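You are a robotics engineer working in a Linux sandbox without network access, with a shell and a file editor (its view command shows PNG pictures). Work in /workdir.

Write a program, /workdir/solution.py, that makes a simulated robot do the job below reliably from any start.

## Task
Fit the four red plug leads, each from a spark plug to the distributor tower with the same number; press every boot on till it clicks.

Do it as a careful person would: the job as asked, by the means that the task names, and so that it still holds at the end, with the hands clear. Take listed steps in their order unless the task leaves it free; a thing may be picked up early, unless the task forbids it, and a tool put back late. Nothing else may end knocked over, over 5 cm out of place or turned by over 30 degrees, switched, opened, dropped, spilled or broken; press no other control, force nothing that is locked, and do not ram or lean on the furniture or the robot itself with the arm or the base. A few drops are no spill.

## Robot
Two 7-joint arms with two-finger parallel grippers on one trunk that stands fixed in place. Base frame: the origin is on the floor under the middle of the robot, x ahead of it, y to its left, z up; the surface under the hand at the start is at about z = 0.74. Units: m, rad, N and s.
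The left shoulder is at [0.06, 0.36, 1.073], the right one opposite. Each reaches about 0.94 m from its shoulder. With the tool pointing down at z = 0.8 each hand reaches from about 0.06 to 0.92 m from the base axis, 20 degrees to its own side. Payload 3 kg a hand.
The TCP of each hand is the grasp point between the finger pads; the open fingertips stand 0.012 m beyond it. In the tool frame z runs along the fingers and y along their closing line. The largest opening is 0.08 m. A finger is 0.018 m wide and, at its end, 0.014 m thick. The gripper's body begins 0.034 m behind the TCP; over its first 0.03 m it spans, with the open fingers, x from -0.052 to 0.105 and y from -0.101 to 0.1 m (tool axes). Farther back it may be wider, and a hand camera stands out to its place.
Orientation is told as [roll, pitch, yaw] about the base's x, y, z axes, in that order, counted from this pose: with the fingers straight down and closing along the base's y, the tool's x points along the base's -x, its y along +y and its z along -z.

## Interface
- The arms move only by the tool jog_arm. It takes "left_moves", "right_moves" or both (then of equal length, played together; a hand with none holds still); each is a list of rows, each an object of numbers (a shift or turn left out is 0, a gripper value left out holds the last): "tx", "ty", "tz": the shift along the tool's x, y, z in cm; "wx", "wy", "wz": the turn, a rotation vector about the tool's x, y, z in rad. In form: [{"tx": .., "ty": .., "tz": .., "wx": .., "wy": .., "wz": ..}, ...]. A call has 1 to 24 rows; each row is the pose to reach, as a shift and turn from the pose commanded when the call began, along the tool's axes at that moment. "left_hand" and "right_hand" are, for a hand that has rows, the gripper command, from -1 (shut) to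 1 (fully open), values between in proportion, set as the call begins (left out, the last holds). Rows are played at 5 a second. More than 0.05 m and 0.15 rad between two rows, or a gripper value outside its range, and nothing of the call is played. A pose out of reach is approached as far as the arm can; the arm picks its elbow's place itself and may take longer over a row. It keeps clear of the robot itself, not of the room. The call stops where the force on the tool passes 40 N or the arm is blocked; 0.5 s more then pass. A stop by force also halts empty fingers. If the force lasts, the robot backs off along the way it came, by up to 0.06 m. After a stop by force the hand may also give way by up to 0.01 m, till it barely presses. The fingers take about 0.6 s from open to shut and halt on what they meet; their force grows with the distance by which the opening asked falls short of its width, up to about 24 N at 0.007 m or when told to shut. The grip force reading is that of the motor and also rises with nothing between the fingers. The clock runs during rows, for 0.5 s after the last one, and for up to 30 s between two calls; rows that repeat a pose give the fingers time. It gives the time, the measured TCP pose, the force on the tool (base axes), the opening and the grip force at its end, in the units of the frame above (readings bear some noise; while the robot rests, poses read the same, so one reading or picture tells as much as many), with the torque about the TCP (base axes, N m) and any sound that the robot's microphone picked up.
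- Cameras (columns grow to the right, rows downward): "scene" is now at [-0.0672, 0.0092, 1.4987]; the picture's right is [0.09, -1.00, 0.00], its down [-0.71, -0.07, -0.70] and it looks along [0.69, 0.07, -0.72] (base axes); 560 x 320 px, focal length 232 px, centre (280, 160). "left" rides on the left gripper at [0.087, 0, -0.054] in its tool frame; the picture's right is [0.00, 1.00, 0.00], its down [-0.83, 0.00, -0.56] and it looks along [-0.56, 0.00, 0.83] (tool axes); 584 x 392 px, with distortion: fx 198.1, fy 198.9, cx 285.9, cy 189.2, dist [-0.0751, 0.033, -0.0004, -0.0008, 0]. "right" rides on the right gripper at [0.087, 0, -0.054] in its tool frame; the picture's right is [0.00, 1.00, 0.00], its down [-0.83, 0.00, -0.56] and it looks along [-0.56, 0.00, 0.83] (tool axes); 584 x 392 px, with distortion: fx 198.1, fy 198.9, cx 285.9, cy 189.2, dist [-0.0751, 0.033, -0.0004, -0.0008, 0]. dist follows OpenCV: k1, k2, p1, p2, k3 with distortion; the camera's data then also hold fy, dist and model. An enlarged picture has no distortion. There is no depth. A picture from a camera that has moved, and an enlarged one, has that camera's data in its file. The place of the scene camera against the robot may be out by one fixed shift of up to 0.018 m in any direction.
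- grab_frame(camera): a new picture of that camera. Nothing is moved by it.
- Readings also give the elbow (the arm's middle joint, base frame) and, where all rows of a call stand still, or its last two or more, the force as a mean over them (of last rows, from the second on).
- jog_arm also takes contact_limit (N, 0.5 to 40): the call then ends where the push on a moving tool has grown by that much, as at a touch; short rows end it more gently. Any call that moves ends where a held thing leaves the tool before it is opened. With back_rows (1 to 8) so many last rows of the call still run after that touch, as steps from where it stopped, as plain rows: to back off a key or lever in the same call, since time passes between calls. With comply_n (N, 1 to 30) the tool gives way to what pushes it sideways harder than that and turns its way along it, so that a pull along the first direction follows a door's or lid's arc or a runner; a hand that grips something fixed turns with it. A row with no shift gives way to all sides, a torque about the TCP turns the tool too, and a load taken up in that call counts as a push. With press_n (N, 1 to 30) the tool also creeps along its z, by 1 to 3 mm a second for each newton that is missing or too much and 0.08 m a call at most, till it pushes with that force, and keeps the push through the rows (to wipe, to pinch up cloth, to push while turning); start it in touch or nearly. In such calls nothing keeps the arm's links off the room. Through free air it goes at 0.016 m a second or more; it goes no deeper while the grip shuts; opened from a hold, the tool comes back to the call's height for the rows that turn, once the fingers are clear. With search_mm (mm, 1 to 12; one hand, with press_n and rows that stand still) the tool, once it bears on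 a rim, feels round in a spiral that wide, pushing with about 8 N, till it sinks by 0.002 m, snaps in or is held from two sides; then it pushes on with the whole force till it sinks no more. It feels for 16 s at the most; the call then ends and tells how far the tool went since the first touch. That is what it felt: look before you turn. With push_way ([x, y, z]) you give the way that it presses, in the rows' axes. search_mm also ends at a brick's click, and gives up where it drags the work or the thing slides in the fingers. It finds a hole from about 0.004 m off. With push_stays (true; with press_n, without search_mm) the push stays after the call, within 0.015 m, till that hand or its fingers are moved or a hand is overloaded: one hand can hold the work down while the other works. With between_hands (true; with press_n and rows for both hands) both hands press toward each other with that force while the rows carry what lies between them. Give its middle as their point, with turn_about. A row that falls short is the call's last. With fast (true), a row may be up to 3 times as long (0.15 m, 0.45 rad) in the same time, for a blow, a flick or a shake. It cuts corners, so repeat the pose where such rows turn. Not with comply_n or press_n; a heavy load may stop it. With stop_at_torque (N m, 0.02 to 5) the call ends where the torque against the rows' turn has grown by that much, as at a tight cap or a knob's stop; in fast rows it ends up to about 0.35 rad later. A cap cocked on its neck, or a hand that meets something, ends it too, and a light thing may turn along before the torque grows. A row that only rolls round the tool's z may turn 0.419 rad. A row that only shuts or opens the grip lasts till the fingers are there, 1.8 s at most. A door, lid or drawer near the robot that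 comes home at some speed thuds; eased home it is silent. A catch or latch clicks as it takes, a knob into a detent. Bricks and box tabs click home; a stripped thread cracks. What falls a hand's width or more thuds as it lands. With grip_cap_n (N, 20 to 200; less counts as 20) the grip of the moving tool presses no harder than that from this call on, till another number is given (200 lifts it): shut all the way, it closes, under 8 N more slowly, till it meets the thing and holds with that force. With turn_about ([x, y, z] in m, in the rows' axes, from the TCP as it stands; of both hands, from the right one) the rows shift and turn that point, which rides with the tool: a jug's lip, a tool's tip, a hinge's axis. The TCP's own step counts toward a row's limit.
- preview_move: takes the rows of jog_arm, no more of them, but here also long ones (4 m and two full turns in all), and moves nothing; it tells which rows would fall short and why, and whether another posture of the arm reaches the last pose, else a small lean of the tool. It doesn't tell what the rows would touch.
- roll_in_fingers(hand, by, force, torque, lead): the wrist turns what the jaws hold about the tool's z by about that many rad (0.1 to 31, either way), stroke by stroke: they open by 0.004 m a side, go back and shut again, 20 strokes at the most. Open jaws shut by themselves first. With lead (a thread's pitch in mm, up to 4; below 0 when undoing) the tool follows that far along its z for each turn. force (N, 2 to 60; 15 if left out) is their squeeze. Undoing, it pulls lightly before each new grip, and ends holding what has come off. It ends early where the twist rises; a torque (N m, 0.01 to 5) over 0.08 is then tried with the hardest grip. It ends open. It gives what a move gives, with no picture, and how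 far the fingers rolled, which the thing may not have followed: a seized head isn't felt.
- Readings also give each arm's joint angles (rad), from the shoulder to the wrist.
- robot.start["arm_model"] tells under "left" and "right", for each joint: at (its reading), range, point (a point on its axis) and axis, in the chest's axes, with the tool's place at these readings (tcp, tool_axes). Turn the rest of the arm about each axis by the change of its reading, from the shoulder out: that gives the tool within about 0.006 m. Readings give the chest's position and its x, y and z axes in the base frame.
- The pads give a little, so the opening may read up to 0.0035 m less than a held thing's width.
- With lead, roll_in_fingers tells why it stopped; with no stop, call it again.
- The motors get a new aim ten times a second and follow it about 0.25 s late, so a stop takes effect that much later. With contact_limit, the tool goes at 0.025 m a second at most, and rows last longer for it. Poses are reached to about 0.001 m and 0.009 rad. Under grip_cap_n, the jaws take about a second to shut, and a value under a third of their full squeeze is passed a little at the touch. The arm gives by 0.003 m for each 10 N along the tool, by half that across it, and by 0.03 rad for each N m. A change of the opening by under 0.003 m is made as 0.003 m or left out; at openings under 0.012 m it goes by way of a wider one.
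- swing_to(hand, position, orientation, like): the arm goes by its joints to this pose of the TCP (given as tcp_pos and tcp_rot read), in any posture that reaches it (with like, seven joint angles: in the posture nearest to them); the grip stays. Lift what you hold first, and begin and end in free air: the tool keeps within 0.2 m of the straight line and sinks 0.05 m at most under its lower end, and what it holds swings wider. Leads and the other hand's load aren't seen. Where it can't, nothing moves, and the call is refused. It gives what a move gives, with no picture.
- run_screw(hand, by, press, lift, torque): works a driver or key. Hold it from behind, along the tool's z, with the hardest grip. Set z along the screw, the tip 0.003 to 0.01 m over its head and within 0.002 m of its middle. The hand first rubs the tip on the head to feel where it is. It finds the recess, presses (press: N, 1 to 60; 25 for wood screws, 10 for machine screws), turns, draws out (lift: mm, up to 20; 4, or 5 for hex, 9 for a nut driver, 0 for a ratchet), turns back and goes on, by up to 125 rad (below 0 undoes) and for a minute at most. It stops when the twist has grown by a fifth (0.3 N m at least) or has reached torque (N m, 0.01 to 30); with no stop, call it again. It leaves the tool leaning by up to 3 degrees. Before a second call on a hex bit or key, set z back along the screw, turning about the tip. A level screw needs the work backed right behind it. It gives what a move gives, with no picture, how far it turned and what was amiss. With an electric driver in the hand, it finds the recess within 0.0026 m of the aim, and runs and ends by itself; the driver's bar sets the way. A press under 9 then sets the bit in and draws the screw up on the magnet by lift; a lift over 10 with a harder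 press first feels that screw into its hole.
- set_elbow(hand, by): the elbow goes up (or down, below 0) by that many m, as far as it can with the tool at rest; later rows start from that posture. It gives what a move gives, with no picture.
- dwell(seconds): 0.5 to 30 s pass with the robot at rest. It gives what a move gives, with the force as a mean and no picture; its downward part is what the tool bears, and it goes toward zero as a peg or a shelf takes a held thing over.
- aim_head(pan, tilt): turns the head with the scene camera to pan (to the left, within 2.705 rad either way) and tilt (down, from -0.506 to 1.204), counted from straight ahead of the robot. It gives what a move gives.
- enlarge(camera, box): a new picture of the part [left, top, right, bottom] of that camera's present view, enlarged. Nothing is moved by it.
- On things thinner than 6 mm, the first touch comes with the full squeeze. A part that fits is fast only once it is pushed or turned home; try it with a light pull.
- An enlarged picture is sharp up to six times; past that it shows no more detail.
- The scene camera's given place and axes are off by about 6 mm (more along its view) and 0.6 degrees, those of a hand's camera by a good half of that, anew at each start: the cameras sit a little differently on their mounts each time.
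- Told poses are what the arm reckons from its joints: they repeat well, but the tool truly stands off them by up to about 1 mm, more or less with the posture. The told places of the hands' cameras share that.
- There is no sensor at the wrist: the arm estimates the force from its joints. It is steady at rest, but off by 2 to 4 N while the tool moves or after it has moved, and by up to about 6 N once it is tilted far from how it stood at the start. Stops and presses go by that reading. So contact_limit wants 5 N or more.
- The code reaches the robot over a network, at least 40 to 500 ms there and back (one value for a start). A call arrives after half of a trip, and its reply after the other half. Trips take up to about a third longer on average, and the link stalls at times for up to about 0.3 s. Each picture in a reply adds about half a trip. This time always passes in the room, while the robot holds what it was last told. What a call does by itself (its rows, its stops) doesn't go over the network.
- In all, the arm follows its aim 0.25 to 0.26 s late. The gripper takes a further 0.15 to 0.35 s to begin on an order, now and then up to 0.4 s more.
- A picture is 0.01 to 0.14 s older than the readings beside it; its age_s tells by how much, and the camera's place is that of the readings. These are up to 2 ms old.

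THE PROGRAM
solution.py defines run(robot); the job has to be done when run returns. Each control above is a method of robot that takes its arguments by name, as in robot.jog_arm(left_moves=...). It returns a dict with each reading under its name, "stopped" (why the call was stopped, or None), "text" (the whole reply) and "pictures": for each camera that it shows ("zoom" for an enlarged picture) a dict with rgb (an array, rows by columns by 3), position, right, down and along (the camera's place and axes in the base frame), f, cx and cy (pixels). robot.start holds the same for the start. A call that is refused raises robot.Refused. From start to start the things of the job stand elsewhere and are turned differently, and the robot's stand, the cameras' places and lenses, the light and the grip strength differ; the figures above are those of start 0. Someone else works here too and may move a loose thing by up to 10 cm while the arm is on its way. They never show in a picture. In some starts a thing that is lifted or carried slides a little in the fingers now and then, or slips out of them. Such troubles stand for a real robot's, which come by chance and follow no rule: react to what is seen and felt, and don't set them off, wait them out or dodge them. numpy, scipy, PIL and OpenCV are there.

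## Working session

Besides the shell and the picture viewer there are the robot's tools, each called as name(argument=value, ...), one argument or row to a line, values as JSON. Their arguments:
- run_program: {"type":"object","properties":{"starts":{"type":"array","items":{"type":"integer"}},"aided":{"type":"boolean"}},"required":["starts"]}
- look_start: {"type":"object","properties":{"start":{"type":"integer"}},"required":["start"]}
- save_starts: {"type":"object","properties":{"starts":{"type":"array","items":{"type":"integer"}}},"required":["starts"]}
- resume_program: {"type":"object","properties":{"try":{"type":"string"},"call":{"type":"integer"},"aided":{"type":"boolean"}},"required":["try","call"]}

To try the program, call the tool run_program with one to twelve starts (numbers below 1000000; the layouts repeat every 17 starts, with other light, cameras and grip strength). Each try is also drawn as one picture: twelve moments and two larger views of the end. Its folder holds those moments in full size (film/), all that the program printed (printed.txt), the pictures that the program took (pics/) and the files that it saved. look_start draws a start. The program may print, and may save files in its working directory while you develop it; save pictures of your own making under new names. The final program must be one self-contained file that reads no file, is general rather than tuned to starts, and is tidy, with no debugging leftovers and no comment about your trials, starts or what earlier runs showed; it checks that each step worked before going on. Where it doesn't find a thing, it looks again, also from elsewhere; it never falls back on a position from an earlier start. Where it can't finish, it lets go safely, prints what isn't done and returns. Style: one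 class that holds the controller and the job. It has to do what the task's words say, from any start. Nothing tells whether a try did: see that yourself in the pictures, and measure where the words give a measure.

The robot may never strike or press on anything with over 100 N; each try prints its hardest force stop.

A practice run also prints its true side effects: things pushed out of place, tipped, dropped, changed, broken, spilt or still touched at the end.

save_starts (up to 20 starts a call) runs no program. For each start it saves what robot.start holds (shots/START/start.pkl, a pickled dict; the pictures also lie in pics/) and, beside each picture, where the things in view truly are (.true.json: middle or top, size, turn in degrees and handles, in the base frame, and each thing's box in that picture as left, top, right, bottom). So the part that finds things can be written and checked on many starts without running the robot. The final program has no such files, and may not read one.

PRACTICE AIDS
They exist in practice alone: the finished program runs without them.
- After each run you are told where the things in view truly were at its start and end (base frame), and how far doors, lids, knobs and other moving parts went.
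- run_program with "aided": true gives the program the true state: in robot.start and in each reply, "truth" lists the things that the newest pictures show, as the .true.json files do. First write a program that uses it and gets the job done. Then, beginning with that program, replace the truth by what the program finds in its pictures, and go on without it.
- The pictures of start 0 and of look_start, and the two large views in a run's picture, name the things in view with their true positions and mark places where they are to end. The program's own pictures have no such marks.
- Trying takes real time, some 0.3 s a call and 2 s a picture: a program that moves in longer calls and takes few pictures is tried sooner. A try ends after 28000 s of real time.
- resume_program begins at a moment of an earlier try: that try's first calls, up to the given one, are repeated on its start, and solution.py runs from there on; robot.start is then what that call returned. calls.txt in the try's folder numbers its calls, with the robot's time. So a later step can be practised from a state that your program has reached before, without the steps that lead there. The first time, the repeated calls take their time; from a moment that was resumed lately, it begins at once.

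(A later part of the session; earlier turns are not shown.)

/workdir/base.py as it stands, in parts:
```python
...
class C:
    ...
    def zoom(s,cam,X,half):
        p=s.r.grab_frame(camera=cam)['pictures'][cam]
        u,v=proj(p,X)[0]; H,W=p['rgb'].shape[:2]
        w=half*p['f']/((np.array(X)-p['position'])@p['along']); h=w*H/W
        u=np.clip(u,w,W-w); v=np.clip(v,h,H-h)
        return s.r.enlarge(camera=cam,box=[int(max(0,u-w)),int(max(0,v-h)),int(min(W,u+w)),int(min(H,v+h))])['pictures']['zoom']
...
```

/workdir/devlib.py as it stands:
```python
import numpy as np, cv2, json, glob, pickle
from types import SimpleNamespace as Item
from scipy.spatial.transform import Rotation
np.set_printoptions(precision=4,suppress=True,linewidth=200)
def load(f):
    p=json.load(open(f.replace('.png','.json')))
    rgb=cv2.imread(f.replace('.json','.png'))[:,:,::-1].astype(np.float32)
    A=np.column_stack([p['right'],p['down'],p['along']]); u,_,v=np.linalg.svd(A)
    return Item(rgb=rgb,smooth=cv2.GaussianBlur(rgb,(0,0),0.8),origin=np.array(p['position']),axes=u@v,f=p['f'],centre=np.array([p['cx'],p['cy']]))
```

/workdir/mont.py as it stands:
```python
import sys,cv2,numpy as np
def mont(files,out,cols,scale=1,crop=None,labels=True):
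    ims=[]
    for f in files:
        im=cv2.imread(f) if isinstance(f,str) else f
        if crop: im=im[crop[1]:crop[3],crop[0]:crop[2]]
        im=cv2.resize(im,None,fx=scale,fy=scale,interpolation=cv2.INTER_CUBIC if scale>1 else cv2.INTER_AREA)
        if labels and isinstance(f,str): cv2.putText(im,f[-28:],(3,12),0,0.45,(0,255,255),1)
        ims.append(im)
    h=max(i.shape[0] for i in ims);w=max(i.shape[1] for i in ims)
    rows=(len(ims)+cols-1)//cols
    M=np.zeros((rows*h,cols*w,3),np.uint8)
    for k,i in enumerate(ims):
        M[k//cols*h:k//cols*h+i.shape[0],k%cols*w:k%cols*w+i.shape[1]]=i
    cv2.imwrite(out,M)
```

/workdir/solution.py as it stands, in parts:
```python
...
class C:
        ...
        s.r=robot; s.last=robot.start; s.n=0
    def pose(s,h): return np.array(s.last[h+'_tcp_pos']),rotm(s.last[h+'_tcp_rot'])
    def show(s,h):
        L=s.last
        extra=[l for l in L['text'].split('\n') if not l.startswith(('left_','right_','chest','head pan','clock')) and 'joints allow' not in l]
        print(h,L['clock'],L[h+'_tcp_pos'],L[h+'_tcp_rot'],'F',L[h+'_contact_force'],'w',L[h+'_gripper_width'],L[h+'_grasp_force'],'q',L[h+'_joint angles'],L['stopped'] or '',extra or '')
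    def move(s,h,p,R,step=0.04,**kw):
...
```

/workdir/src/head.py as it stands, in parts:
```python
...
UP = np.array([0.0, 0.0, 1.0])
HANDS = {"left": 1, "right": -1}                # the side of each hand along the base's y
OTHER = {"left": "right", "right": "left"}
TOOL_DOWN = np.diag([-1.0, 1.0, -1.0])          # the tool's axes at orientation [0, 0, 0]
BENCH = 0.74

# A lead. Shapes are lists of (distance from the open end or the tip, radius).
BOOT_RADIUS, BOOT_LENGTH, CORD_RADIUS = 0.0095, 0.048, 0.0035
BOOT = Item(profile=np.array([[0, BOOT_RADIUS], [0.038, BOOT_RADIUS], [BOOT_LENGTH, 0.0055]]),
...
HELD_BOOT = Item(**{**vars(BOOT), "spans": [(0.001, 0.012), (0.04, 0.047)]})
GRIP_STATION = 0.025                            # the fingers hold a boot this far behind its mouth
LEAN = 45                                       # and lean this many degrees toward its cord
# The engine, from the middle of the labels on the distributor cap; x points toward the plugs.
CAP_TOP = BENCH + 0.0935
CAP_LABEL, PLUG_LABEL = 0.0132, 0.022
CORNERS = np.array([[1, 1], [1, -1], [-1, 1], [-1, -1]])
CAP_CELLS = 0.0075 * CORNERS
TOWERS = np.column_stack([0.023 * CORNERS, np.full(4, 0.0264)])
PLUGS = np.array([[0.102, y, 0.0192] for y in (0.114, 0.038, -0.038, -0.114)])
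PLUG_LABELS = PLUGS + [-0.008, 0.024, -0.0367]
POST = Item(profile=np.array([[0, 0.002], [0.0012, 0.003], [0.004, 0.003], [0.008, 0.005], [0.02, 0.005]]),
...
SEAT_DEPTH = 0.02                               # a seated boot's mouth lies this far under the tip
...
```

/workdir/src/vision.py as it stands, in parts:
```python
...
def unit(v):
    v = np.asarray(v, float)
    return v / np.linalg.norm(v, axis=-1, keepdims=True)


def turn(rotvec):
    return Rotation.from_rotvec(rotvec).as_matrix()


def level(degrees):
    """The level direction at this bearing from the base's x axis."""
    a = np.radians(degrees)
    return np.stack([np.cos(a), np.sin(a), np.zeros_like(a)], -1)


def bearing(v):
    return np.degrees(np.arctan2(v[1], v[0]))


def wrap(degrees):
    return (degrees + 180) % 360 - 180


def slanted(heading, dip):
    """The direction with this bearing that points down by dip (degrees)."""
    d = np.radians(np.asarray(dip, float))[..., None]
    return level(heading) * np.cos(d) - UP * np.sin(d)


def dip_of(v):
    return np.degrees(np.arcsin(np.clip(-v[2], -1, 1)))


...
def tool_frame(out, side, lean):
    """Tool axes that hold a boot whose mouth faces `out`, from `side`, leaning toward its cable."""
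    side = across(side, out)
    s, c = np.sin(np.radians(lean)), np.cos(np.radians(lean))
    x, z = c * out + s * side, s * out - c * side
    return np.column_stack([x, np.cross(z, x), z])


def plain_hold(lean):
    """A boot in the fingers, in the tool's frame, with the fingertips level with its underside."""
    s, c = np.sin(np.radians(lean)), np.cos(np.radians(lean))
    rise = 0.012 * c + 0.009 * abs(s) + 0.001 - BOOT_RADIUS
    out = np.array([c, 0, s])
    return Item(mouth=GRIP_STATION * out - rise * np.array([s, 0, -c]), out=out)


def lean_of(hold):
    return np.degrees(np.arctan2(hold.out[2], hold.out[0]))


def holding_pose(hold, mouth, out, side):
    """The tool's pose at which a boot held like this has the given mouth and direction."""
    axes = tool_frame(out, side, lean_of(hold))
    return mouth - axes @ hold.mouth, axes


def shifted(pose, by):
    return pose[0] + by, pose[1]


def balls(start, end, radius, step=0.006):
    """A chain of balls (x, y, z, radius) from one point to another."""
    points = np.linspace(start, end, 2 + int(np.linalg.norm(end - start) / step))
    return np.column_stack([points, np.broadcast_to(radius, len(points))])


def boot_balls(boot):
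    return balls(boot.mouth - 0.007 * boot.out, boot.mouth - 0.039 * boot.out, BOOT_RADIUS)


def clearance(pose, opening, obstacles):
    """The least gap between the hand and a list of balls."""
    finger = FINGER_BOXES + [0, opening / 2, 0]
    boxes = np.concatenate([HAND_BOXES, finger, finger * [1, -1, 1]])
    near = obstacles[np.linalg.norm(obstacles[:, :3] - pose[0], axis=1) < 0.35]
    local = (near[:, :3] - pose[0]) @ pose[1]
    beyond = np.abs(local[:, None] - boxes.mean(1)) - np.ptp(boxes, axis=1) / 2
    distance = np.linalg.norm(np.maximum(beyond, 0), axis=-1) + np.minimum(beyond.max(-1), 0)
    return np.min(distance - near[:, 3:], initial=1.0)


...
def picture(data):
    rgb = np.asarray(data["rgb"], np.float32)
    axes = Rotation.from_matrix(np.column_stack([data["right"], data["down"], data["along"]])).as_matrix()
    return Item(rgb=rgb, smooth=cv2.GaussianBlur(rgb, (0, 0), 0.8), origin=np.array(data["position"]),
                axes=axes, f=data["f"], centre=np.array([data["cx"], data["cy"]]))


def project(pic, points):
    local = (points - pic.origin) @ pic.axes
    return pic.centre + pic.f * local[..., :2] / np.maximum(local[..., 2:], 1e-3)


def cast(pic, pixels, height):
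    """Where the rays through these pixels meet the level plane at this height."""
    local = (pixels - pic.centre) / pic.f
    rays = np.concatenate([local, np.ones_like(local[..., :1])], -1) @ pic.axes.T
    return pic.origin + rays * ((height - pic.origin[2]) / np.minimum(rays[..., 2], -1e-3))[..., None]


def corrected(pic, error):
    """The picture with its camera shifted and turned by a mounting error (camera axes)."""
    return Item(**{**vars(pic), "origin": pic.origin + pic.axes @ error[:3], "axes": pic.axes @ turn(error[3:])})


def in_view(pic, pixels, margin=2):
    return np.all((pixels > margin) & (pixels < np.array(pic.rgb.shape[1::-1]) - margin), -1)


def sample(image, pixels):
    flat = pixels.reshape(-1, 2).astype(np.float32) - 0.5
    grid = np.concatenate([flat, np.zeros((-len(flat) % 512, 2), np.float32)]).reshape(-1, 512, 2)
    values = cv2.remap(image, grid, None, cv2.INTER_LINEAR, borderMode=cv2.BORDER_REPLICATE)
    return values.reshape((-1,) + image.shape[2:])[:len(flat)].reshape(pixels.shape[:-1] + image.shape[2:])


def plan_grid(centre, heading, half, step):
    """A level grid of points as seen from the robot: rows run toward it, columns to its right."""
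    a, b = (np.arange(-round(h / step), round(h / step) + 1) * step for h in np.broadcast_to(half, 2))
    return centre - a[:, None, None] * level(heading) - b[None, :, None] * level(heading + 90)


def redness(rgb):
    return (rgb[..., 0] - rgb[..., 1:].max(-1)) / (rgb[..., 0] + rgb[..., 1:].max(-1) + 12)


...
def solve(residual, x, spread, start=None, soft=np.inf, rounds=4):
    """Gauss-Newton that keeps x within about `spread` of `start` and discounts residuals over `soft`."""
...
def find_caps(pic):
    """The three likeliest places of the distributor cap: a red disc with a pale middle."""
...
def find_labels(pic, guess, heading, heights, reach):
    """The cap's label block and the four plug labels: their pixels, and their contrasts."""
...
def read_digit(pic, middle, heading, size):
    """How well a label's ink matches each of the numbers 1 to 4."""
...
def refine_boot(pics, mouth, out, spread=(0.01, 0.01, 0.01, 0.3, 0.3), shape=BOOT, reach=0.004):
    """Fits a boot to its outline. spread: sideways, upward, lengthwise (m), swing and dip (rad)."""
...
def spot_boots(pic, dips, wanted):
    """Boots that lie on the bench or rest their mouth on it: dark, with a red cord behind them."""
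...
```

View /workdir/v/a.png

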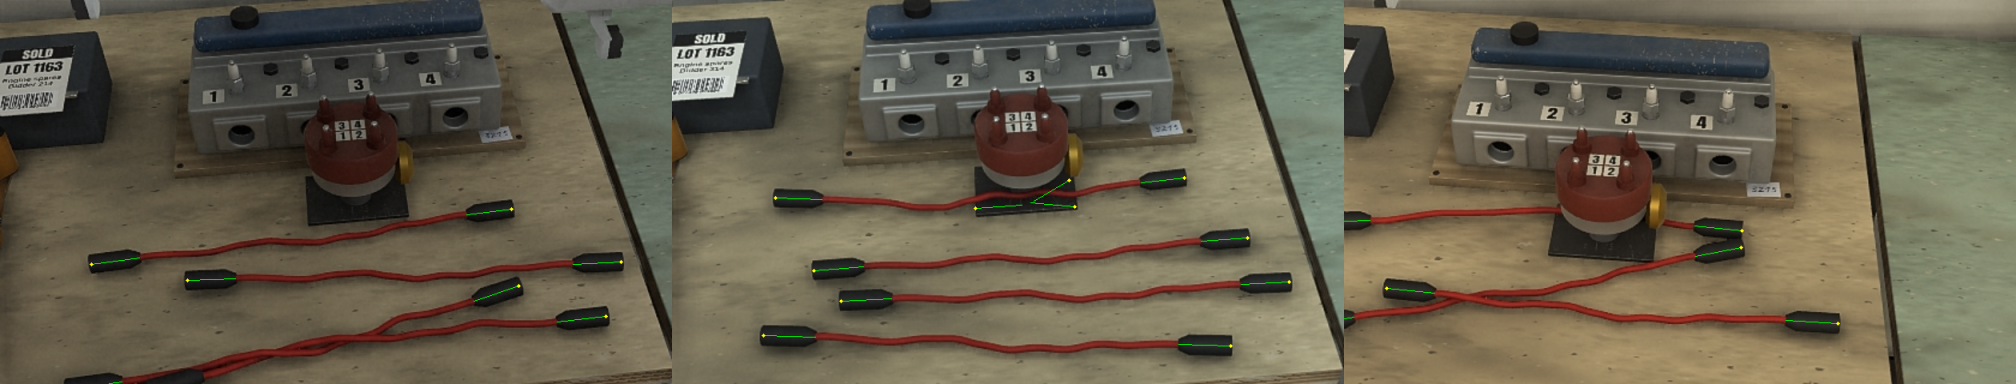

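```bash
cd /workdir; cat > src/job.py <<'E'


# ---------------------------------------------------------------- the job

class LeadFitter:
    """Finds the engine, then takes each lead with both hands and presses its boots on.

    Posts 0 to 3 are the spark plugs and 4 to 7 the towers.
    """

    def __init__(self, robot):
        self.robot, self.now = robot, robot.start
        self.mounts = {camera: picture(data) for camera, data in robot.start["pictures"].items()}
        for hand in HANDS:
            place, axes = self.pose(hand)
            mount = self.mounts[hand]
            mount.origin, mount.axes = (mount.origin - place) @ axes, axes.T @ mount.axes
        self.errors = {camera: np.zeros(6) for camera in self.mounts}
        self.centre, self.heading = None, 0.0
        self.pairs = {}                         # number: (plug, tower)
        self.holds = {}                         # hand: the boot that it holds, in the tool's frame
        self.seated = {}                        # post: the hand and the tool's pose that fitted it
        self.missed = []                        # places where a grasp or a landing came to nothing

    # ------------------------------------------------------------ moving

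    def pose(self, hand):
        turned = Rotation.from_euler("xyz", self.now[hand + "_tcp_rot"]).as_matrix()
        return np.array(self.now[hand + "_tcp_pos"]), turned @ TOOL_DOWN

    def width(self, hand):
        return self.now[hand + "_gripper_width"]

    def jog(self, paths, openings=None, **options):
        """Plays one list of poses for each hand."""
        for hand, poses in paths.items():
            start, axes = self.pose(hand)
            steps = [np.r_[100 * (place - start) @ axes, Rotation.from_matrix(axes.T @ goal).as_rotvec()]
                     for place, goal in poses]
            options[hand + "_moves"] = [dict(zip(("tx", "ty", "tz", "wx", "wy", "wz"), step.tolist()))
                                        for step in steps]
        for hand, opening in (openings or {}).items():
            options[hand + "_hand"] = opening / 0.04 - 1
        self.now = self.robot.jog_arm(**options)

    def move(self, paths, pace=0.04, openings=None, **options):
        """Takes the hands through their waypoints together, and tells whether they arrived."""
        rows = {hand: [self.pose(hand)] for hand in paths}
        for goals in zip(*paths.values()):
            legs = [(row, *row[-1], place - row[-1][0], Rotation.from_matrix(axes @ row[-1][1].T).as_rotvec())
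                    for row, (place, axes) in zip(rows.values(), goals)]
            count = 1 + int(max(max(np.linalg.norm(shift) / pace, np.linalg.norm(swing) / min(4 * pace, 0.13))
                                for *_, shift, swing in legs))
            for row, place, axes, shift, swing in legs:
                row += [(place + part * shift, turn(part * swing) @ axes) for part in np.arange(1, count + 1) / count]
        for first in range(1, len(row), 24):
            batch = {hand: poses[first:first + 24] for hand, poses in rows.items()}
            self.jog(batch, openings, **options)
            if self.now["stopped"] or not all(self.is_at(hand, poses[-1]) for hand, poses in batch.items()):
                return False
        return True

    def is_at(self, hand, pose):
        place, axes = self.pose(hand)
        return np.linalg.norm(place - pose[0]) < 0.008 and Rotation.from_matrix(axes.T @ pose[1]).magnitude() < 0.06

    def travel(self, paths, **options):
        """A move through free air, which has to arrive."""
        if not self.move(paths, **options):
            raise RuntimeError(self.now["stopped"] or "a pose is out of reach")

    def set_fingers(self, hand, opening):
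        self.jog({hand: [self.pose(hand)] * 2}, {hand: opening})

    def let_go(self, hand):
        """Opens a little and draws the fingers back off the boot."""
        self.holds.pop(hand, None)
        self.set_fingers(hand, 0.03)
        pose = self.pose(hand)
        self.move({hand: [shifted(pose, -0.04 * pose[1][:, 2])]}, pace=0.02)

    def park(self, *hands):
        """Raises the hands and takes them to their own sides, out of the scene camera's way."""
        paths = {}
        for hand in hands:
            side, (place, axes) = HANDS[hand], self.pose(hand)
            goal = self.at([-0.17, 0.28 * side, 0.2]), tool_frame(-UP, self.toward(100 * side), 70)
            if not self.is_at(hand, goal):
                paths[hand] = [(place + max(0, 0.7 * (goal[0][2] - place[2])) * UP, axes), goal]
        if paths:
            self.travel(paths)

    # ------------------------------------------------------------ looking

    def look(self, camera, target, half):
        """An enlarged picture that spans `half` metres to either side of the target."""
        view = Item(**vars(self.mounts[camera]))
        if camera in HANDS:
            place, axes = self.pose(camera)
            view.origin, view.axes = place + axes @ view.origin, axes @ view.axes
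        view = corrected(view, self.errors[camera])
        size = np.array(view.rgb.shape[1::-1])
        span = size * np.clip(half * view.f / max((target - view.origin) @ view.axes[:, 2], 0.01) / size[0], 1 / 12, 0.5)
        middle = np.clip(project(view, target), span, size - span)
        reply = self.robot.enlarge(camera=camera, box=[round(v) for v in np.r_[middle - span, middle + span].tolist()])
        return corrected(picture(reply["pictures"]["zoom"]), self.errors[camera])

    def viewpoint(self, target, azimuth, lean, distance):
        """The tool's pose at which the hand's camera sees the target clear of the fingers."""
        axes = tool_frame(-UP, self.toward(azimuth), lean)
        return target - axes @ (distance * unit([-0.33, 0, 0.94]) + [0.087, 0, -0.054]), axes

    # ------------------------------------------------------------ the engine

    def at(self, offset):
        return self.centre + np.asarray(offset) @ turn(np.radians(self.heading) * UP).T

    def offset_of(self, place):
        return (place - self.centre) @ turn(np.radians(self.heading) * UP)

    def toward(self, azimuth):
        return level(self.heading + azimuth)

    def find_engine(self):
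        """Finds the engine by its labels in the scene camera, turning the head if need be."""
        for pan, tilt in ((None, None), (0.0, 0.8), (0.4, 0.7), (-0.4, 0.7)):
            if pan is not None:
                self.centre = np.array([0.6, 0, CAP_TOP])
                self.park(*HANDS)
                self.now = self.robot.aim_head(pan=pan, tilt=tilt)
                self.mounts["scene"] = picture(self.robot.grab_frame(camera="scene")["pictures"]["scene"])
            for guess in find_caps(self.look("scene", np.array([0.65, 0, CAP_TOP]), 0.55)):
                pic = self.look("scene", guess + [0.05, 0, 0], 0.2)
                found = {heading: find_labels(pic, guess, heading, [0], 0.015) for heading in range(-30, 31, 6)}
                heading = max(found, key=lambda h: found[h][1].sum())
                pixels, contrast = found[heading]
                if contrast[0] > LABEL_CONTRAST and np.sum(contrast > LABEL_CONTRAST) >= 4:
                    self.centre, self.heading = cast(pic, pixels[0], CAP_TOP), float(heading)
                    return Item(camera="scene", pic=pic, pixels=pixels, seen=contrast > LABEL_CONTRAST)
        raise RuntimeError("the engine was not found")

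    def sight_engine(self, hand, azimuth, lean):
        """Finds the labels in a hand's picture from this side."""
        target = self.at([0.05, 0, -0.01])
        self.travel({hand: [self.viewpoint(target, azimuth, lean, 0.24)]})
        pic = self.look(hand, target, 0.2)
        guess = min(find_caps(pic), key=lambda place: np.linalg.norm(place - self.centre))
        pixels, contrast = find_labels(pic, guess, self.heading, np.arange(-0.015, 0.016, 0.005), 0.016)
        if contrast[0] > LABEL_CONTRAST:
            self.centre = cast(pic, pixels[0], CAP_TOP)
        return Item(camera=hand, pic=pic, pixels=pixels, seen=np.minimum(contrast, contrast[0]) > LABEL_CONTRAST)

    def calibrate(self, sights):
        """Fits the engine's place and the cameras' mounting errors to the labels that were seen."""
        centre, heading = self.centre, self.heading
        labels = np.vstack([np.zeros(3), PLUG_LABELS])

        def residual(x):
            self.centre, self.heading = centre + x[:3], heading + x[3]
            self.errors = dict(zip(("scene", *HANDS), x[4:].reshape(3, 6)))
            return np.concatenate([
                (project(corrected(s.pic, self.errors[s.camera]), self.at(labels)) - s.pixels)[s.seen].ravel()
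                * np.linalg.norm(s.pic.origin - centre) / s.pic.f / 0.0003 for s in sights])

        spread = np.r_[0.02, 0.02, 0.001, 5, [0.012] * 3, [0.01] * 3, [0.003, 0.003, 0.007, 0.006, 0.006, 0.006] * 2]
        x = solve(residual, np.zeros(len(spread)), spread, soft=3, rounds=10)
        return np.median(np.abs(residual(x))) < 1.5

    def read_numbers(self, sights):
        """Pairs each plug with the tower of the same number; the pairs with far towers come first."""
        pics = [corrected(s.pic, self.errors[s.camera]) for s in sights if s.camera in HANDS]
        posts = []
        for labels, size in ((PLUG_LABELS, PLUG_LABEL), (np.pad(CAP_CELLS, ((0, 0), (0, 1))), CAP_LABEL)):
            match = np.array([np.max([read_digit(pic, self.at(label), self.heading, size) for pic in pics], 0)
                              for label in labels]).T
            numbers, order = linear_sum_assignment(-match)
            if match[numbers, order].min() < 0.75:
                return False
            posts.append(order)
        pairs = {number + 1: (int(plug), 4 + int(tower)) for number, (plug, tower) in enumerate(zip(*posts))}
        self.pairs = dict(sorted(pairs.items(), key=lambda p: (-POSTS[p[1][1], 0], abs(POSTS[p[1][0], 1]))))
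        return True

    def learn_engine(self):
        sights = [self.find_engine()]
        for views in (((180, 75), (90, 75)), ((195, 80), (75, 70)), ((165, 70), (100, 90))):
            for hand, side in HANDS.items():
                self.park(OTHER[hand])
                sights += [self.sight_engine(hand, side * azimuth, lean) for azimuth, lean in views]
            good = [s.camera for s in sights if s.seen.sum() >= 4]
            if min(map(good.count, HANDS)) >= 2 and self.calibrate(sights) and self.read_numbers(sights):
                return
        raise RuntimeError("the labels on the engine could not be read")

    def obstacles(self, without=None):
        """The engine with its posts and fitted leads, as balls."""
        parts = [balls(np.array([x, -0.145, z]), np.array([x, 0.145, z]), 0.015, 0.012)
                 for x, z in ((0.09, -0.08), (0.09, -0.055), (0.09, -0.0325), (0.11, -0.0325), (0.13, -0.0325),
                              (0.15, -0.0325), (0.17, -0.015), (0.17, 0.012), (0.19, 0.012))]
        for spoke in level(np.arange(0, 360, 20)):
            parts.append(balls(0.034 * spoke - 0.01 * UP, 0.034 * spoke - 0.05 * UP, 0.01, 0.012))
        parts.append(np.array([[0, 0, -0.03, 0.03], [0, -0.047, -0.035, 0.017], [0, 0, -0.075, 0.02]]))
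        for post, tip in enumerate(POSTS):
            if post in self.seated and post != without:
                parts.append(balls(tip - 0.014 * UP, tip + 0.018 * UP, BOOT_RADIUS))
            elif post != without:
                parts.append(balls(tip - 0.02 * UP, tip - 0.005 * UP, 0.005))
        for ends in self.pairs.values():
            if all(post in self.seated for post in ends):
                parts.append(arch(*POSTS[list(ends)]))
        parts = np.vstack(parts)
        return np.column_stack([self.at(parts[:, :3]), parts[:, 3]])

    # ------------------------------------------------------------ taking a lead

    def on_bench(self, places):
        """Which of these places are on the open bench around the engine."""
        x, y, _ = np.abs(self.offset_of(places).T)
        ahead = self.offset_of(places)[:, 0]
        return (y < 0.45) & (x < 0.35) & ((ahead < 0.05) | (y > 0.19)) & (np.maximum(x, y) > 0.055)

    def survey(self, pic):
        """The loose boots in a picture, and the red cords as balls."""
        boots = [refine_boot([pic], b.mouth, b.out, (0.004, 0.001, 0.004, 0.2, 0.05), reach=0.003)
                 for b in spot_boots(pic, [0], self.on_bench)]
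        grid = plan_grid(self.at([-0.1, 0, CORD_RADIUS - CAP_HEIGHT]), self.heading, (0.22, 0.44), 0.004).reshape(-1, 3)
        pixels = project(pic, grid)
        cords = grid[(redness(sample(pic.smooth, pixels)) > 0.33) & in_view(pic, pixels) & self.on_bench(grid)]
        return [b for b in boots if b.share > 0.55], np.column_stack([cords, np.full(len(cords), 0.002)])

    def survey_bench(self):
        return self.survey(self.look("scene", self.at([-0.11, 0, -CAP_HEIGHT]), 0.36))

    def search_bench(self):
        """Looks for loose boots from one place after another, till there are some."""
        self.park(*HANDS)
        boots, cords = self.survey_bench()
        for hand, side in HANDS.items():
            for x, y in ((-0.1, 0.3), (0.1, 0.3)):
                if not boots:
                    target = self.at([x, side * y, -CAP_HEIGHT])
                    self.travel({hand: [self.viewpoint(target, side * 120, 80, 0.35)]})
                    boots, cords = self.survey(self.look(hand, target, 0.3))
            self.park(hand)
        return boots, cords

    def choose_grasp(self, boots, cords):
        """The boot, lean and opening that leave the hand the most room; those in front are preferred."""
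        engine, options = self.obstacles(), []
        for boot in boots:
            loose = np.vstack([cords] + [boot_balls(other) for other in boots if other is not boot])
            x, y, _ = self.offset_of(boot.mouth)
            azimuth = wrap(bearing(boot.out) - self.heading)
            hand = "left" if np.sin(np.radians(azimuth)) + 2 * y > 0 else "right"
            doubt = (0.02 * max(0, 0.9 - boot.share) + 0.01 * x + 0.0001 * max(0, abs(wrap(azimuth - 110 * HANDS[hand])) - 60)
                     + 0.004 * sum(np.linalg.norm(boot.mouth - place) < 0.02 for place in self.missed))
            for lean, cost in ((LEAN, 0), (15, 0.004), (0, 0.0045), (-15, 0.005)):
                pose = holding_pose(plain_hold(lean), boot.mouth, boot.out, UP)
                fixed = min(clearance(shifted(pose, lift * UP), 0.04, engine) for lift in (0, 0.03, 0.06))
                for opening, room in ((0.036, 0.004), (0.031, 0.003), (0.027, 0.002)):
                    gap = min(clearance(pose, opening, loose), room) + 3 * min(fixed - 0.012, 0)
                    options.append(Item(boot=boot, hand=hand, lean=lean, opening=opening, fixed=fixed,
                                        worth=gap - cost - doubt))
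        return max((option for option in options if option.fixed > 0.003), key=lambda option: option.worth, default=None)

    def grasp(self, hand, boot, lean, opening, way):
        """Comes to the boot against the direction `way` and shuts the fingers on it."""
        pose = holding_pose(plain_hold(lean), boot.mouth, boot.out, UP)
        self.travel({hand: [shifted(pose, 0.024 * way)]}, pace=0.015, openings={hand: opening})
        self.move({hand: [pose]}, pace=0.008, contact_limit=9)
        if np.linalg.norm(self.pose(hand)[0] - pose[0]) < 0.003:
            self.set_fingers(hand, 0)
            if self.has_boot(hand):
                self.holds[hand] = plain_hold(lean)
                return
            self.set_fingers(hand, opening)
        self.missed.append(boot.mouth)
        self.move({hand: [shifted(pose, 0.05 * way)]})
        raise RuntimeError("the fingers did not get the boot")

    def has_boot(self, hand):
        return 0.015 < self.width(hand) < 0.0215

    def take_boot(self):
        """Takes a boot of a loose lead; one that lies too near the engine is moved to the front."""
        choice = self.choose_grasp(*self.search_bench())
        if choice is None:
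            raise RuntimeError("no loose lead is to be seen within reach")
        hand, boot = choice.hand, choice.boot
        pose = holding_pose(plain_hold(choice.lean), boot.mouth, boot.out, UP)
        outside = 0.06 * self.toward(90 * HANDS[hand]) + 0.13 * UP
        self.travel({hand: [shifted(pose, outside), shifted(pose, 0.05 * UP)]}, openings={hand: 0.06})
        middle = boot.mouth - GRIP_STATION * boot.out
        pic = self.look(hand, middle, 0.1)
        seen = refine_boot([pic], boot.mouth, boot.out, (0.004, 0.002, 0.004, 0.2, 0.08))
        if seen.share < 0.6:
            self.missed.append(boot.mouth)
            raise RuntimeError("the boot is no longer where it was seen")
        self.grasp(hand, seen, choice.lean, choice.opening, UP)
        if choice.lean != LEAN:
            side = HANDS[hand]
            goal = holding_pose(self.holds[hand], self.at([-0.18, 0.21 * side, 0.011 - CAP_HEIGHT]),
                                self.toward(105 * side), UP)
            self.travel({hand: [shifted(self.pose(hand), 0.03 * UP), shifted(goal, 0.03 * UP)]}, pace=0.025)
            self.move({hand: [goal]}, pace=0.01, contact_limit=9)
            self.let_go(hand)

    def choose_landing(self, hand, boots, cords):
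        """A free spot in front of the engine where this hand can take the far boot of a lead."""
        side, engine = HANDS[hand], self.obstacles()
        loose = np.vstack([np.full(4, 9.0)] + [boot_balls(boot) for boot in boots])[:, :3]

        def worth(spot):
            x, y, _ = self.offset_of(spot)
            pose = holding_pose(plain_hold(LEAN), spot + 0.006 * UP, slanted(self.heading + 90 * side, 50), UP)
            return (3 * min(clearance(pose, 0.04, engine), 0.03) + min(np.linalg.norm(loose - spot, axis=1).min(), 0.07)
                    + 0.5 * np.linalg.norm(cords[:, :3] - spot, axis=1).min(initial=0.025)
                    - 0.02 * sum(np.linalg.norm(spot - place) < 0.03 for place in self.missed)
                    - 0.1 * abs(x + 0.16) - 0.05 * abs(y - 0.07 * side))

        return max((self.at([x, y * side, -CAP_HEIGHT]) for x in np.arange(-0.2, -0.11, 0.01)
                    for y in np.arange(0, 0.15, 0.02)), key=worth)

    def take_far_boot(self, holder):
        """Lifts the lead clear, stands its free boot on the bench and takes that with the other hand."""
        hand, side, hold = OTHER[holder], HANDS[holder], self.holds[holder]
        self.park(hand)
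        outward = self.toward(90 * side)
        high = holding_pose(hold, self.at([-0.16, 0.13 * side, 0.14]), -UP, outward)
        start = self.pose(holder)
        self.travel({holder: [shifted(start, 0.06 * UP), high]}, pace=0.03)
        spot = self.choose_landing(hand, *self.survey_bench())
        low = holding_pose(hold, spot + 0.175 * outward + 0.14 * UP, -UP, outward)
        self.travel({holder: [(np.r_[low[0][:2], high[0][2]], low[1]), low]}, pace=0.015)
        if not self.has_boot(holder):
            return
        scene = self.look("scene", spot + 0.02 * UP, 0.2)
        guesses = spot_boots(scene, [25, 40, 55, 70], lambda places: np.linalg.norm(places - spot, axis=1) < 0.13)
        boot = self.best_slanted([scene], guesses, low[0])
        if boot is None:
            self.missed.append(spot)
            raise RuntimeError("the free boot of the lead is not to be seen")
        guess = Item(mouth=boot.mouth, out=slanted(bearing(boot.mouth - low[0]), 50))
        pose = holding_pose(plain_hold(LEAN), guess.mouth, guess.out, UP)
        self.travel({hand: [shifted(pose, 0.08 * UP - 0.03 * outward)]}, openings={hand: 0.06})
        near = self.look(hand, boot.mouth + 0.02 * UP, 0.09)
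        guesses = spot_boots(near, [25, 40, 55, 70], lambda places: np.linalg.norm(places - boot.mouth, axis=1) < 0.09)
        boot = self.best_slanted([scene, near], guesses + [boot, guess], low[0])
        if boot is None:
            self.missed.append(spot)
            raise RuntimeError("the free boot of the lead was not found again from close by")
        pose = holding_pose(plain_hold(LEAN), boot.mouth, boot.out, UP)
        self.travel({hand: [shifted(pose, -0.05 * pose[1][:, 2])]}, pace=0.025)
        self.grasp(hand, boot, LEAN, 0.042, -pose[1][:, 2])

    def best_slanted(self, pics, guesses, holder_place):
        """Of these guesses the one that best fits a boot which slants down, away from the holding hand."""
        spread = (0.005, 0.005, 0.005, 0.3, 0.3)
        boots = [refine_boot(pics, guess.mouth, guess.out, spread) for guess in guesses]
        boots = [b for b in boots if b.share > 0.6 and dip_of(b.out) > 14 and b.out @ (b.mouth - holder_place) > 0]
        return max(boots, key=lambda b: b.share, default=None)

    # ------------------------------------------------------------ fitting a lead

    def measure_hold(self, hand):
        """Sees how the boot now sits in the fingers, and tells whether it can be pressed on like that."""
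        if not self.has_boot(hand):
            return False
        (place, axes), hold = self.pose(hand), self.holds[hand]
        pic = self.look(hand, place + axes @ (hold.mouth - 0.012 * hold.out), 0.065)
        pic.origin, pic.axes = (pic.origin - place) @ axes, axes.T @ pic.axes
        fits = []
        for slide in (0, 0.005, -0.005, 0.01, -0.01):
            fits.append(refine_boot([pic], hold.mouth + slide * hold.out, hold.out, (0.001, 0.002, 0.004, 0.02, 0.12),
                                    HELD_BOOT, 0.003))
        self.holds[hand] = hold = max(fits, key=lambda fit: fit.share)
        return hold.share > 0.5 and abs(lean_of(hold) - LEAN) < 15 and 0.014 < hold.mouth @ hold.out < 0.036

    def seat_pose(self, hold, post, azimuth, height=-SEAT_DEPTH):
        """The tool's pose at which the boot's mouth is this high over the post's tip."""
        return holding_pose(hold, self.at(POSTS[post]) + height * UP, -UP, self.toward(azimuth))

    def choose_azimuth(self, hand, post):
        """The side from which this hand has the most room at the post."""
        engine, side = self.obstacles(without=post), HANDS[hand]

        def worth(azimuth):
            pose = self.seat_pose(plain_hold(LEAN), post, side * azimuth)
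            room = min(clearance(shifted(pose, lift * UP), 0.03, engine) for lift in (0, 0.03))
            return min(room, 0.008) - 0.00001 * abs(azimuth - 100)

        return side * max(range(80, 211, 5), key=worth)

    def waiting_pose(self, hand, post, azimuth):
        pose = self.seat_pose(self.holds[hand], post, azimuth, 0.04)
        return shifted(pose, 0.06 * self.toward(azimuth))

    def carry(self, tasks):
        """Lifts both boots, mouths down, and brings each to wait beside its post."""
        paths = {}
        for hand, (post, azimuth) in tasks.items():
            side = HANDS[hand]
            ready = holding_pose(self.holds[hand], self.at([-0.15, 0.11 * side, 0.09]), -UP, self.toward(100 * side))
            paths[hand] = [shifted(self.pose(hand), 0.04 * UP), ready, self.waiting_pose(hand, post, azimuth)]
        self.travel(paths, pace=0.03)

    def press_on(self, hand, post, azimuth):
        """Sets the boot over the post and presses it down till it clicks."""
        self.travel({hand: [self.seat_pose(self.holds[hand], post, azimuth, 0.015)]}, pace=0.02)
        for sideways, backward in ((0, 0), (0, 0.002), (0, -0.002), (0.002, 0), (-0.002, 0)):
            if not self.measure_hold(hand):
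                return False
            aside = sideways * self.toward(azimuth + 90) + backward * self.toward(azimuth)
            seat = shifted(self.seat_pose(self.holds[hand], post, azimuth), aside)
            self.travel({hand: [shifted(seat, (SEAT_DEPTH + 0.004) * UP)]}, pace=0.008)
            self.move({hand: [shifted(seat, 0.011 * UP)]}, pace=0.004, contact_limit=12)
            if self.pose(hand)[0][2] < seat[0][2] + 0.0145 and self.push_home(hand, seat[0][2]):
                self.seated[post] = hand, self.pose(hand)
                return True
            self.move({hand: [shifted(self.pose(hand), 0.025 * UP)]}, pace=0.008)
        return False

    def push_home(self, hand, height):
        """Pushes straight down till the boot has clicked and bears on its seat, then eases off."""
        clicked, stroke = False, self.pose(hand)[0][2] - height + 0.004
        for _ in range(5):
            self.move({hand: [shifted(self.pose(hand), -stroke * UP)]}, pace=0.003)
            clicked, stroke = clicked or "snap" in self.now["text"], 0.002
            if clicked or self.now["stopped"] or self.now[hand + "_contact_force"][2] > 30:
                break
        self.move({hand: [shifted(self.pose(hand), self.now[hand + "_contact_force"][2] / ARM_STIFFNESS * UP)]})
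        return clicked

    def fit_lead(self, plug, tower):
        """With a boot in each hand: presses one onto the plug and then the other onto the tower."""
        first = "left" if POSTS[plug, 1] > 0 else "right"
        tasks = {hand: (post, self.choose_azimuth(hand, post)) for hand, post in ((first, plug), (OTHER[first], tower))}
        self.carry(tasks)
        for hand, (post, azimuth) in tasks.items():
            if not all(map(self.has_boot, self.holds)):
                return
            pressed = self.press_on(hand, post, azimuth)
            self.let_go(hand)
            self.travel({hand: [shifted(self.pose(hand), 0.07 * self.toward(azimuth) + 0.02 * UP)]})
            self.park(hand)
            if not pressed:
                raise RuntimeError("a boot did not go on")

    def pull_off(self, post):
        """Takes a fitted boot off again, so that its lead can be taken up anew."""
        hand, pose = self.seated[post]
        self.park(*HANDS)
        back = -pose[1][:, 2]
        self.travel({hand: [shifted(pose, 0.12 * back), shifted(pose, 0.03 * back)]}, openings={hand: 0.032})
        self.move({hand: [pose]}, pace=0.008, contact_limit=12)
        self.set_fingers(hand, 0)
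        self.holds[hand] = plain_hold(LEAN)
        del self.seated[post]
        self.travel({hand: [shifted(pose, 0.04 * UP)]}, pace=0.008)

    # ------------------------------------------------------------ the whole

    def advance(self, ends):
        """Does the next thing that the lead between these two posts needs."""
        self.holds = {hand: hold for hand, hold in self.holds.items() if self.has_boot(hand)}
        fitted = [post for post in ends if post in self.seated]
        if len(self.holds) == 2:
            self.fit_lead(*ends)
        elif fitted:
            self.pull_off(fitted[0])
        elif self.holds:
            self.take_far_boot(*self.holds)
        else:
            self.take_boot()

    def is_fitted(self, number):
        return number in self.pairs and all(post in self.seated for post in self.pairs[number])

    def work(self):
        self.learn_engine()
        for number, ends in self.pairs.items():
            self.missed = []
            for _ in range(STEPS_PER_LEAD):
                try:
                    self.advance(ends)
                except (RuntimeError, self.robot.Refused) as trouble:
                    print(f"Lead {number}: {trouble}.")
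                if self.is_fitted(number):
                    break
            else:
                return

    def run(self):
        try:
            self.work()
        except (RuntimeError, self.robot.Refused) as trouble:
            print(f"Stopped: {trouble}.")
        left = [number for number in (1, 2, 3, 4) if not self.is_fitted(number)]
        print(f"Not fitted: leads {left}." if left else "All four leads are fitted.")


def run(robot):
    LeadFitter(robot).run()
E
python3 - <<'E'
s=open('/workdir/src/head.py').read()
s=s.replace("CAP_TOP = BENCH + 0.0935\n","CAP_HEIGHT = 0.0935\nCAP_TOP = BENCH + CAP_HEIGHT\n")
s=s.replace("PLUG_LABELS = ","POSTS = np.vstack([PLUGS, TOWERS])\nLABEL_CONTRAST = 0.12\nPLUG_LABELS = ")
s=s.replace("BENCH = 0.74\n","BENCH = 0.74\nARM_STIFFNESS = 2800                            # N/m\nSTEPS_PER_LEAD = 20\n")
open('/workdir/src/head.py','w').write(s)
s=open('/workdir/src/vision.py').read()
s=s.replace('''def clearance(''','''def arch(plug, tower):
    """The room that a fitted cord may take up between two post tips, as balls."""
    part = np.linspace(0, 1, 40)[:, None]
    height = 0.135 * np.sqrt(4 * part * (1 - part))
    spine = plug + (tower - plug) * part ** 2 * (3 - 2 * part) + (0.028 + height) * UP
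    return np.hstack([spine, CORD_RADIUS + 0.2 * height])


def clearance(''')
open('/workdir/src/vision.py','w').write(s)
E
cat > src/dev.py <<'E'


# ================= dev only
import pickle, time, os, traceback
np.set_printoptions(precision=4,suppress=True,linewidth=220)
class Proxy:
    def __init__(s,r): s.r=r; s.start=r.start; s.Refused=r.Refused; s.n=0; s.f=open('log.txt','w')
    def log(s,*a): print(*a,file=s.f,flush=True)
    def __getattr__(s,name):
        def call(**kw):
            s.n+=1
            try: L=getattr(s.r,name)(**kw)
            except s.Refused as e:
                s.log(s.n,name,'REFUSED',e); raise
            if 'truth' in L and name=='enlarge': pickle.dump(L['truth'],open(f'truth{s.n:03d}.pkl','wb'))
            if 'clock' in L and 'left_tcp_pos' in L:
                extra=[l for l in L['text'].split('\n') if not l.startswith(('left_','right_','chest','head pan','clock')) and 'joints allow' not in l]
                for h in HANDS:
                    if h+'_moves' in kw or kw.get('hand')==h:
                        s.log(s.n,h[0].upper(),L['clock'],len(kw.get(h+'_moves',[])),L[h+'_tcp_pos'],L[h+'_tcp_rot'],'F',L[h+'_contact_force'],'w',L[h+'_gripper_width'],'q',[round(v,1) for v in L[h+'_joint angles']],L['stopped'] or '',extra or '')
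            else: s.log(s.n,name,kw)
            return L
        return call
def brief(v):
    if isinstance(v,Item): return '{'+' '.join(f'{k}={brief(x)}' for k,x in vars(v).items() if k not in('pic','rgb','smooth','spine','pixels'))+'}'
    if isinstance(v,(list,tuple)): return '['+' '.join(map(brief,v))+']'
    if isinstance(v,np.ndarray): return str(v) if v.size<8 else f'<{len(v)}>'
    if isinstance(v,(float,np.floating)): return f'{v:.4f}'
    return str(v)
def traced(name,after=None):
    fn=getattr(LeadFitter,name)
    def w(self,*a,**k):
        t=time.process_time()
        try: r=fn(self,*a,**k)
        except Exception as e:
            self.robot.log('  !!',name,repr(e)); raise
        self.robot.log('  ##',name,brief([x for x in a if isinstance(x,(str,int))]),'->',brief(r)[:900],after(self,*a) if after else '',f'cpu {time.process_time()-t:.1f}')
        return r
    setattr(LeadFitter,name,w)
for n in 'find_engine sight_engine survey choose_grasp choose_landing best_slanted choose_azimuth push_home press_on take_boot take_far_boot fit_lead pull_off'.split(): traced(n)
traced('calibrate',lambda s,*a:f'{s.centre} {s.heading:.2f} {s.errors}')
traced('read_numbers',lambda s,*a:s.pairs)
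traced('measure_hold',lambda s,h:brief(s.holds.get(h))+f' lean {lean_of(s.holds[h]):.1f}')
_adv=LeadFitter.advance
def adv(self,ends):
    pickle.dump({k:v for k,v in vars(self).items() if k not in('robot','now','mounts')}|{'mounts':{c:Item(**{**vars(m),'rgb':np.zeros(m.rgb.shape,np.uint8)[:,:,:0],'smooth':0}) for c,m in self.mounts.items()}},open(f'state{self.robot.n:03d}.pkl','wb'))
    self.robot.log('== advance',ends,'at call',self.robot.n)
    if STOP_AFTER and self.robot.n>STOP_AFTER: raise KeyboardInterrupt
    return _adv(self,ends)
LeadFitter.advance=adv
def run(robot):
    p=Proxy(robot)
    try:
        if RESUME:
            job=LeadFitter.__new__(LeadFitter); vars(job).update(pickle.loads(RESUME)); job.robot=p; job.now=robot.start
            job.learn_engine=lambda:None
            job.run()
        else: LeadFitter(p).run()
    except KeyboardInterrupt: pass
    except Exception: traceback.print_exc(); p.log(traceback.format_exc())
E
cat > build.py <<'E'
# usage: build.py final | build.py dev [stop_after] [state.pkl]
import sys
s=open('src/head.py').read().rstrip('\n')+'\n\n\n'+open('src/vision.py').read().rstrip('\n')+'\n'+open('src/job.py').read()
if sys.argv[1]!='final':
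    s+=f"\nSTOP_AFTER={int(sys.argv[2]) if len(sys.argv)>2 else 0}\nRESUME={open(sys.argv[3],'rb').read() if len(sys.argv)>3 else None!r}\n"+open('src/dev.py').read()
open('solution.py','w').write(s); compile(s,'solution.py','exec')
E
python3 build.py dev 45
cat > t_plan.py <<'E'
exec(open('src/head.py').read()); exec(open('src/vision.py').read()); exec(open('src/job.py').read())
j=LeadFitter.__new__(LeadFitter); j.centre=np.array([.66,.03,CAP_TOP]); j.heading=0.; j.seated={}; j.pairs={3:(2,4),4:(3,5),2:(1,7),1:(0,6)}
for n,(p,t) in j.pairs.items():
    first="left" if POSTS[p,1]>0 else "right"
    for h,post in ((first,p),(OTHER[first],t)):
        a=j.choose_azimuth(h,post); e=j.obstacles(post)
        print(n,h,post,a,[round(1000*min(clearance(shifted(j.seat_pose(plain_hold(45),post,HANDS[h]*z),l*UP),.03,e) for l in (0,.03))) for z in range(80,211,10)])
    j.seated[p]=j.seated[t]=1
E
python3 t_plan.py
```

```text
3 right 2 -130 [-1, 0, -1, -1, 1, 8, 1, 4, 0, 1, -11, -11, -13, -12]
3 left 4 100 [12, 12, 9, 5, 5, 8, 12, 13, 11, 10, 9, 7, 5, 5]
4 right 3 -100 [1, 11, 20, 25, 25, 27, 27, 25, 10, 4, 4, -7, -16, -25]
4 left 5 210 [-30, -30, -30, -28, -26, -23, -19, -14, -9, -3, 2, 5, 6, 9]
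2 left 1 90 [-1, 0, -1, -8, -18, -27, -35, -36, -36, -42, -45, -47, -48, -58]
2 right 7 -120 [-18, -8, 0, 6, 9, 12, 17, 15, 13, 12, 12, 9, 5, 5]
1 left 0 100 [1, 11, 20, 25, 25, 26, 10, 2, -7, -18, -26, -16, -16, -33]
1 right 6 -210 [-36, -30, -30, -28, -26, -23, -18, -14, -9, -3, 2, 5, 6, 9]
```

```bash
cd /workdir; cat > t_ov.py <<'E'
from devlib import *
exec(open('src/head.py').read()); exec(open('src/vision.py').read())
from mont import mont
ims=[]
fs=sorted(glob.glob('runs/008_start2/pics/*zoom.png'))
for k in (1,3,4,8,9,0):
    p=load(fs[k]); 
    g=find_caps(p)[0]
    px,c=find_labels(p,g,0,np.arange(-.015,.016,.005),.016); D=cast(p,px[0],CAP_TOP); print(g,D,c)
    im=cv2.resize(p.rgb[:,:,::-1].astype(np.uint8),None,fx=1.2,fy=1.2)
    def line(a,b,col):
        a,b=project(p,D+np.array([a,b]))*1.2; cv2.line(im,tuple(a.astype(int)),tuple(b.astype(int)),col,1)
    for x,z,col in ((.155,.0265,(0,255,0)),(.205,.0265,(0,255,0)),(.075,-.0175,(0,255,255))):
        line([x,-.16,z],[x,.16,z],col)
    line([.18,.1,.0265],[.18,.1,.04],(255,0,255))
    ims.append(im)
mont(ims,'v/a.png',3,0.95)
E
python3 t_ov.py
```

```text
[ 0.71   -0.014   0.8335] [ 0.7109 -0.0144  0.8335] [0.8368 0.2694 0.2713 0.2669 0.2792]
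[ 0.722  -0.004   0.8335] [ 0.7172 -0.0188  0.8335] [0.7559 0.     0.2256 0.1936 0.2003]
[0.69   0.038  0.8335] [0.6837 0.0373 0.8335] [0.1093 0.     0.     0.1156 0.1192]
[ 0.714  -0.026   0.8335] [ 0.7105 -0.0229  0.8335] [0.7134 0.1586 0.1725 0.1952 0.    ]
[ 0.714  -0.026   0.8335] [ 0.7102 -0.022   0.8335] [0.7221 0.1901 0.194  0.2656 0.    ]
[ 0.75   -0.018   0.8335] [ 0.7504 -0.0162  0.8335] [0.3318 0.2373 0.2384 0.248  0.2478]
```

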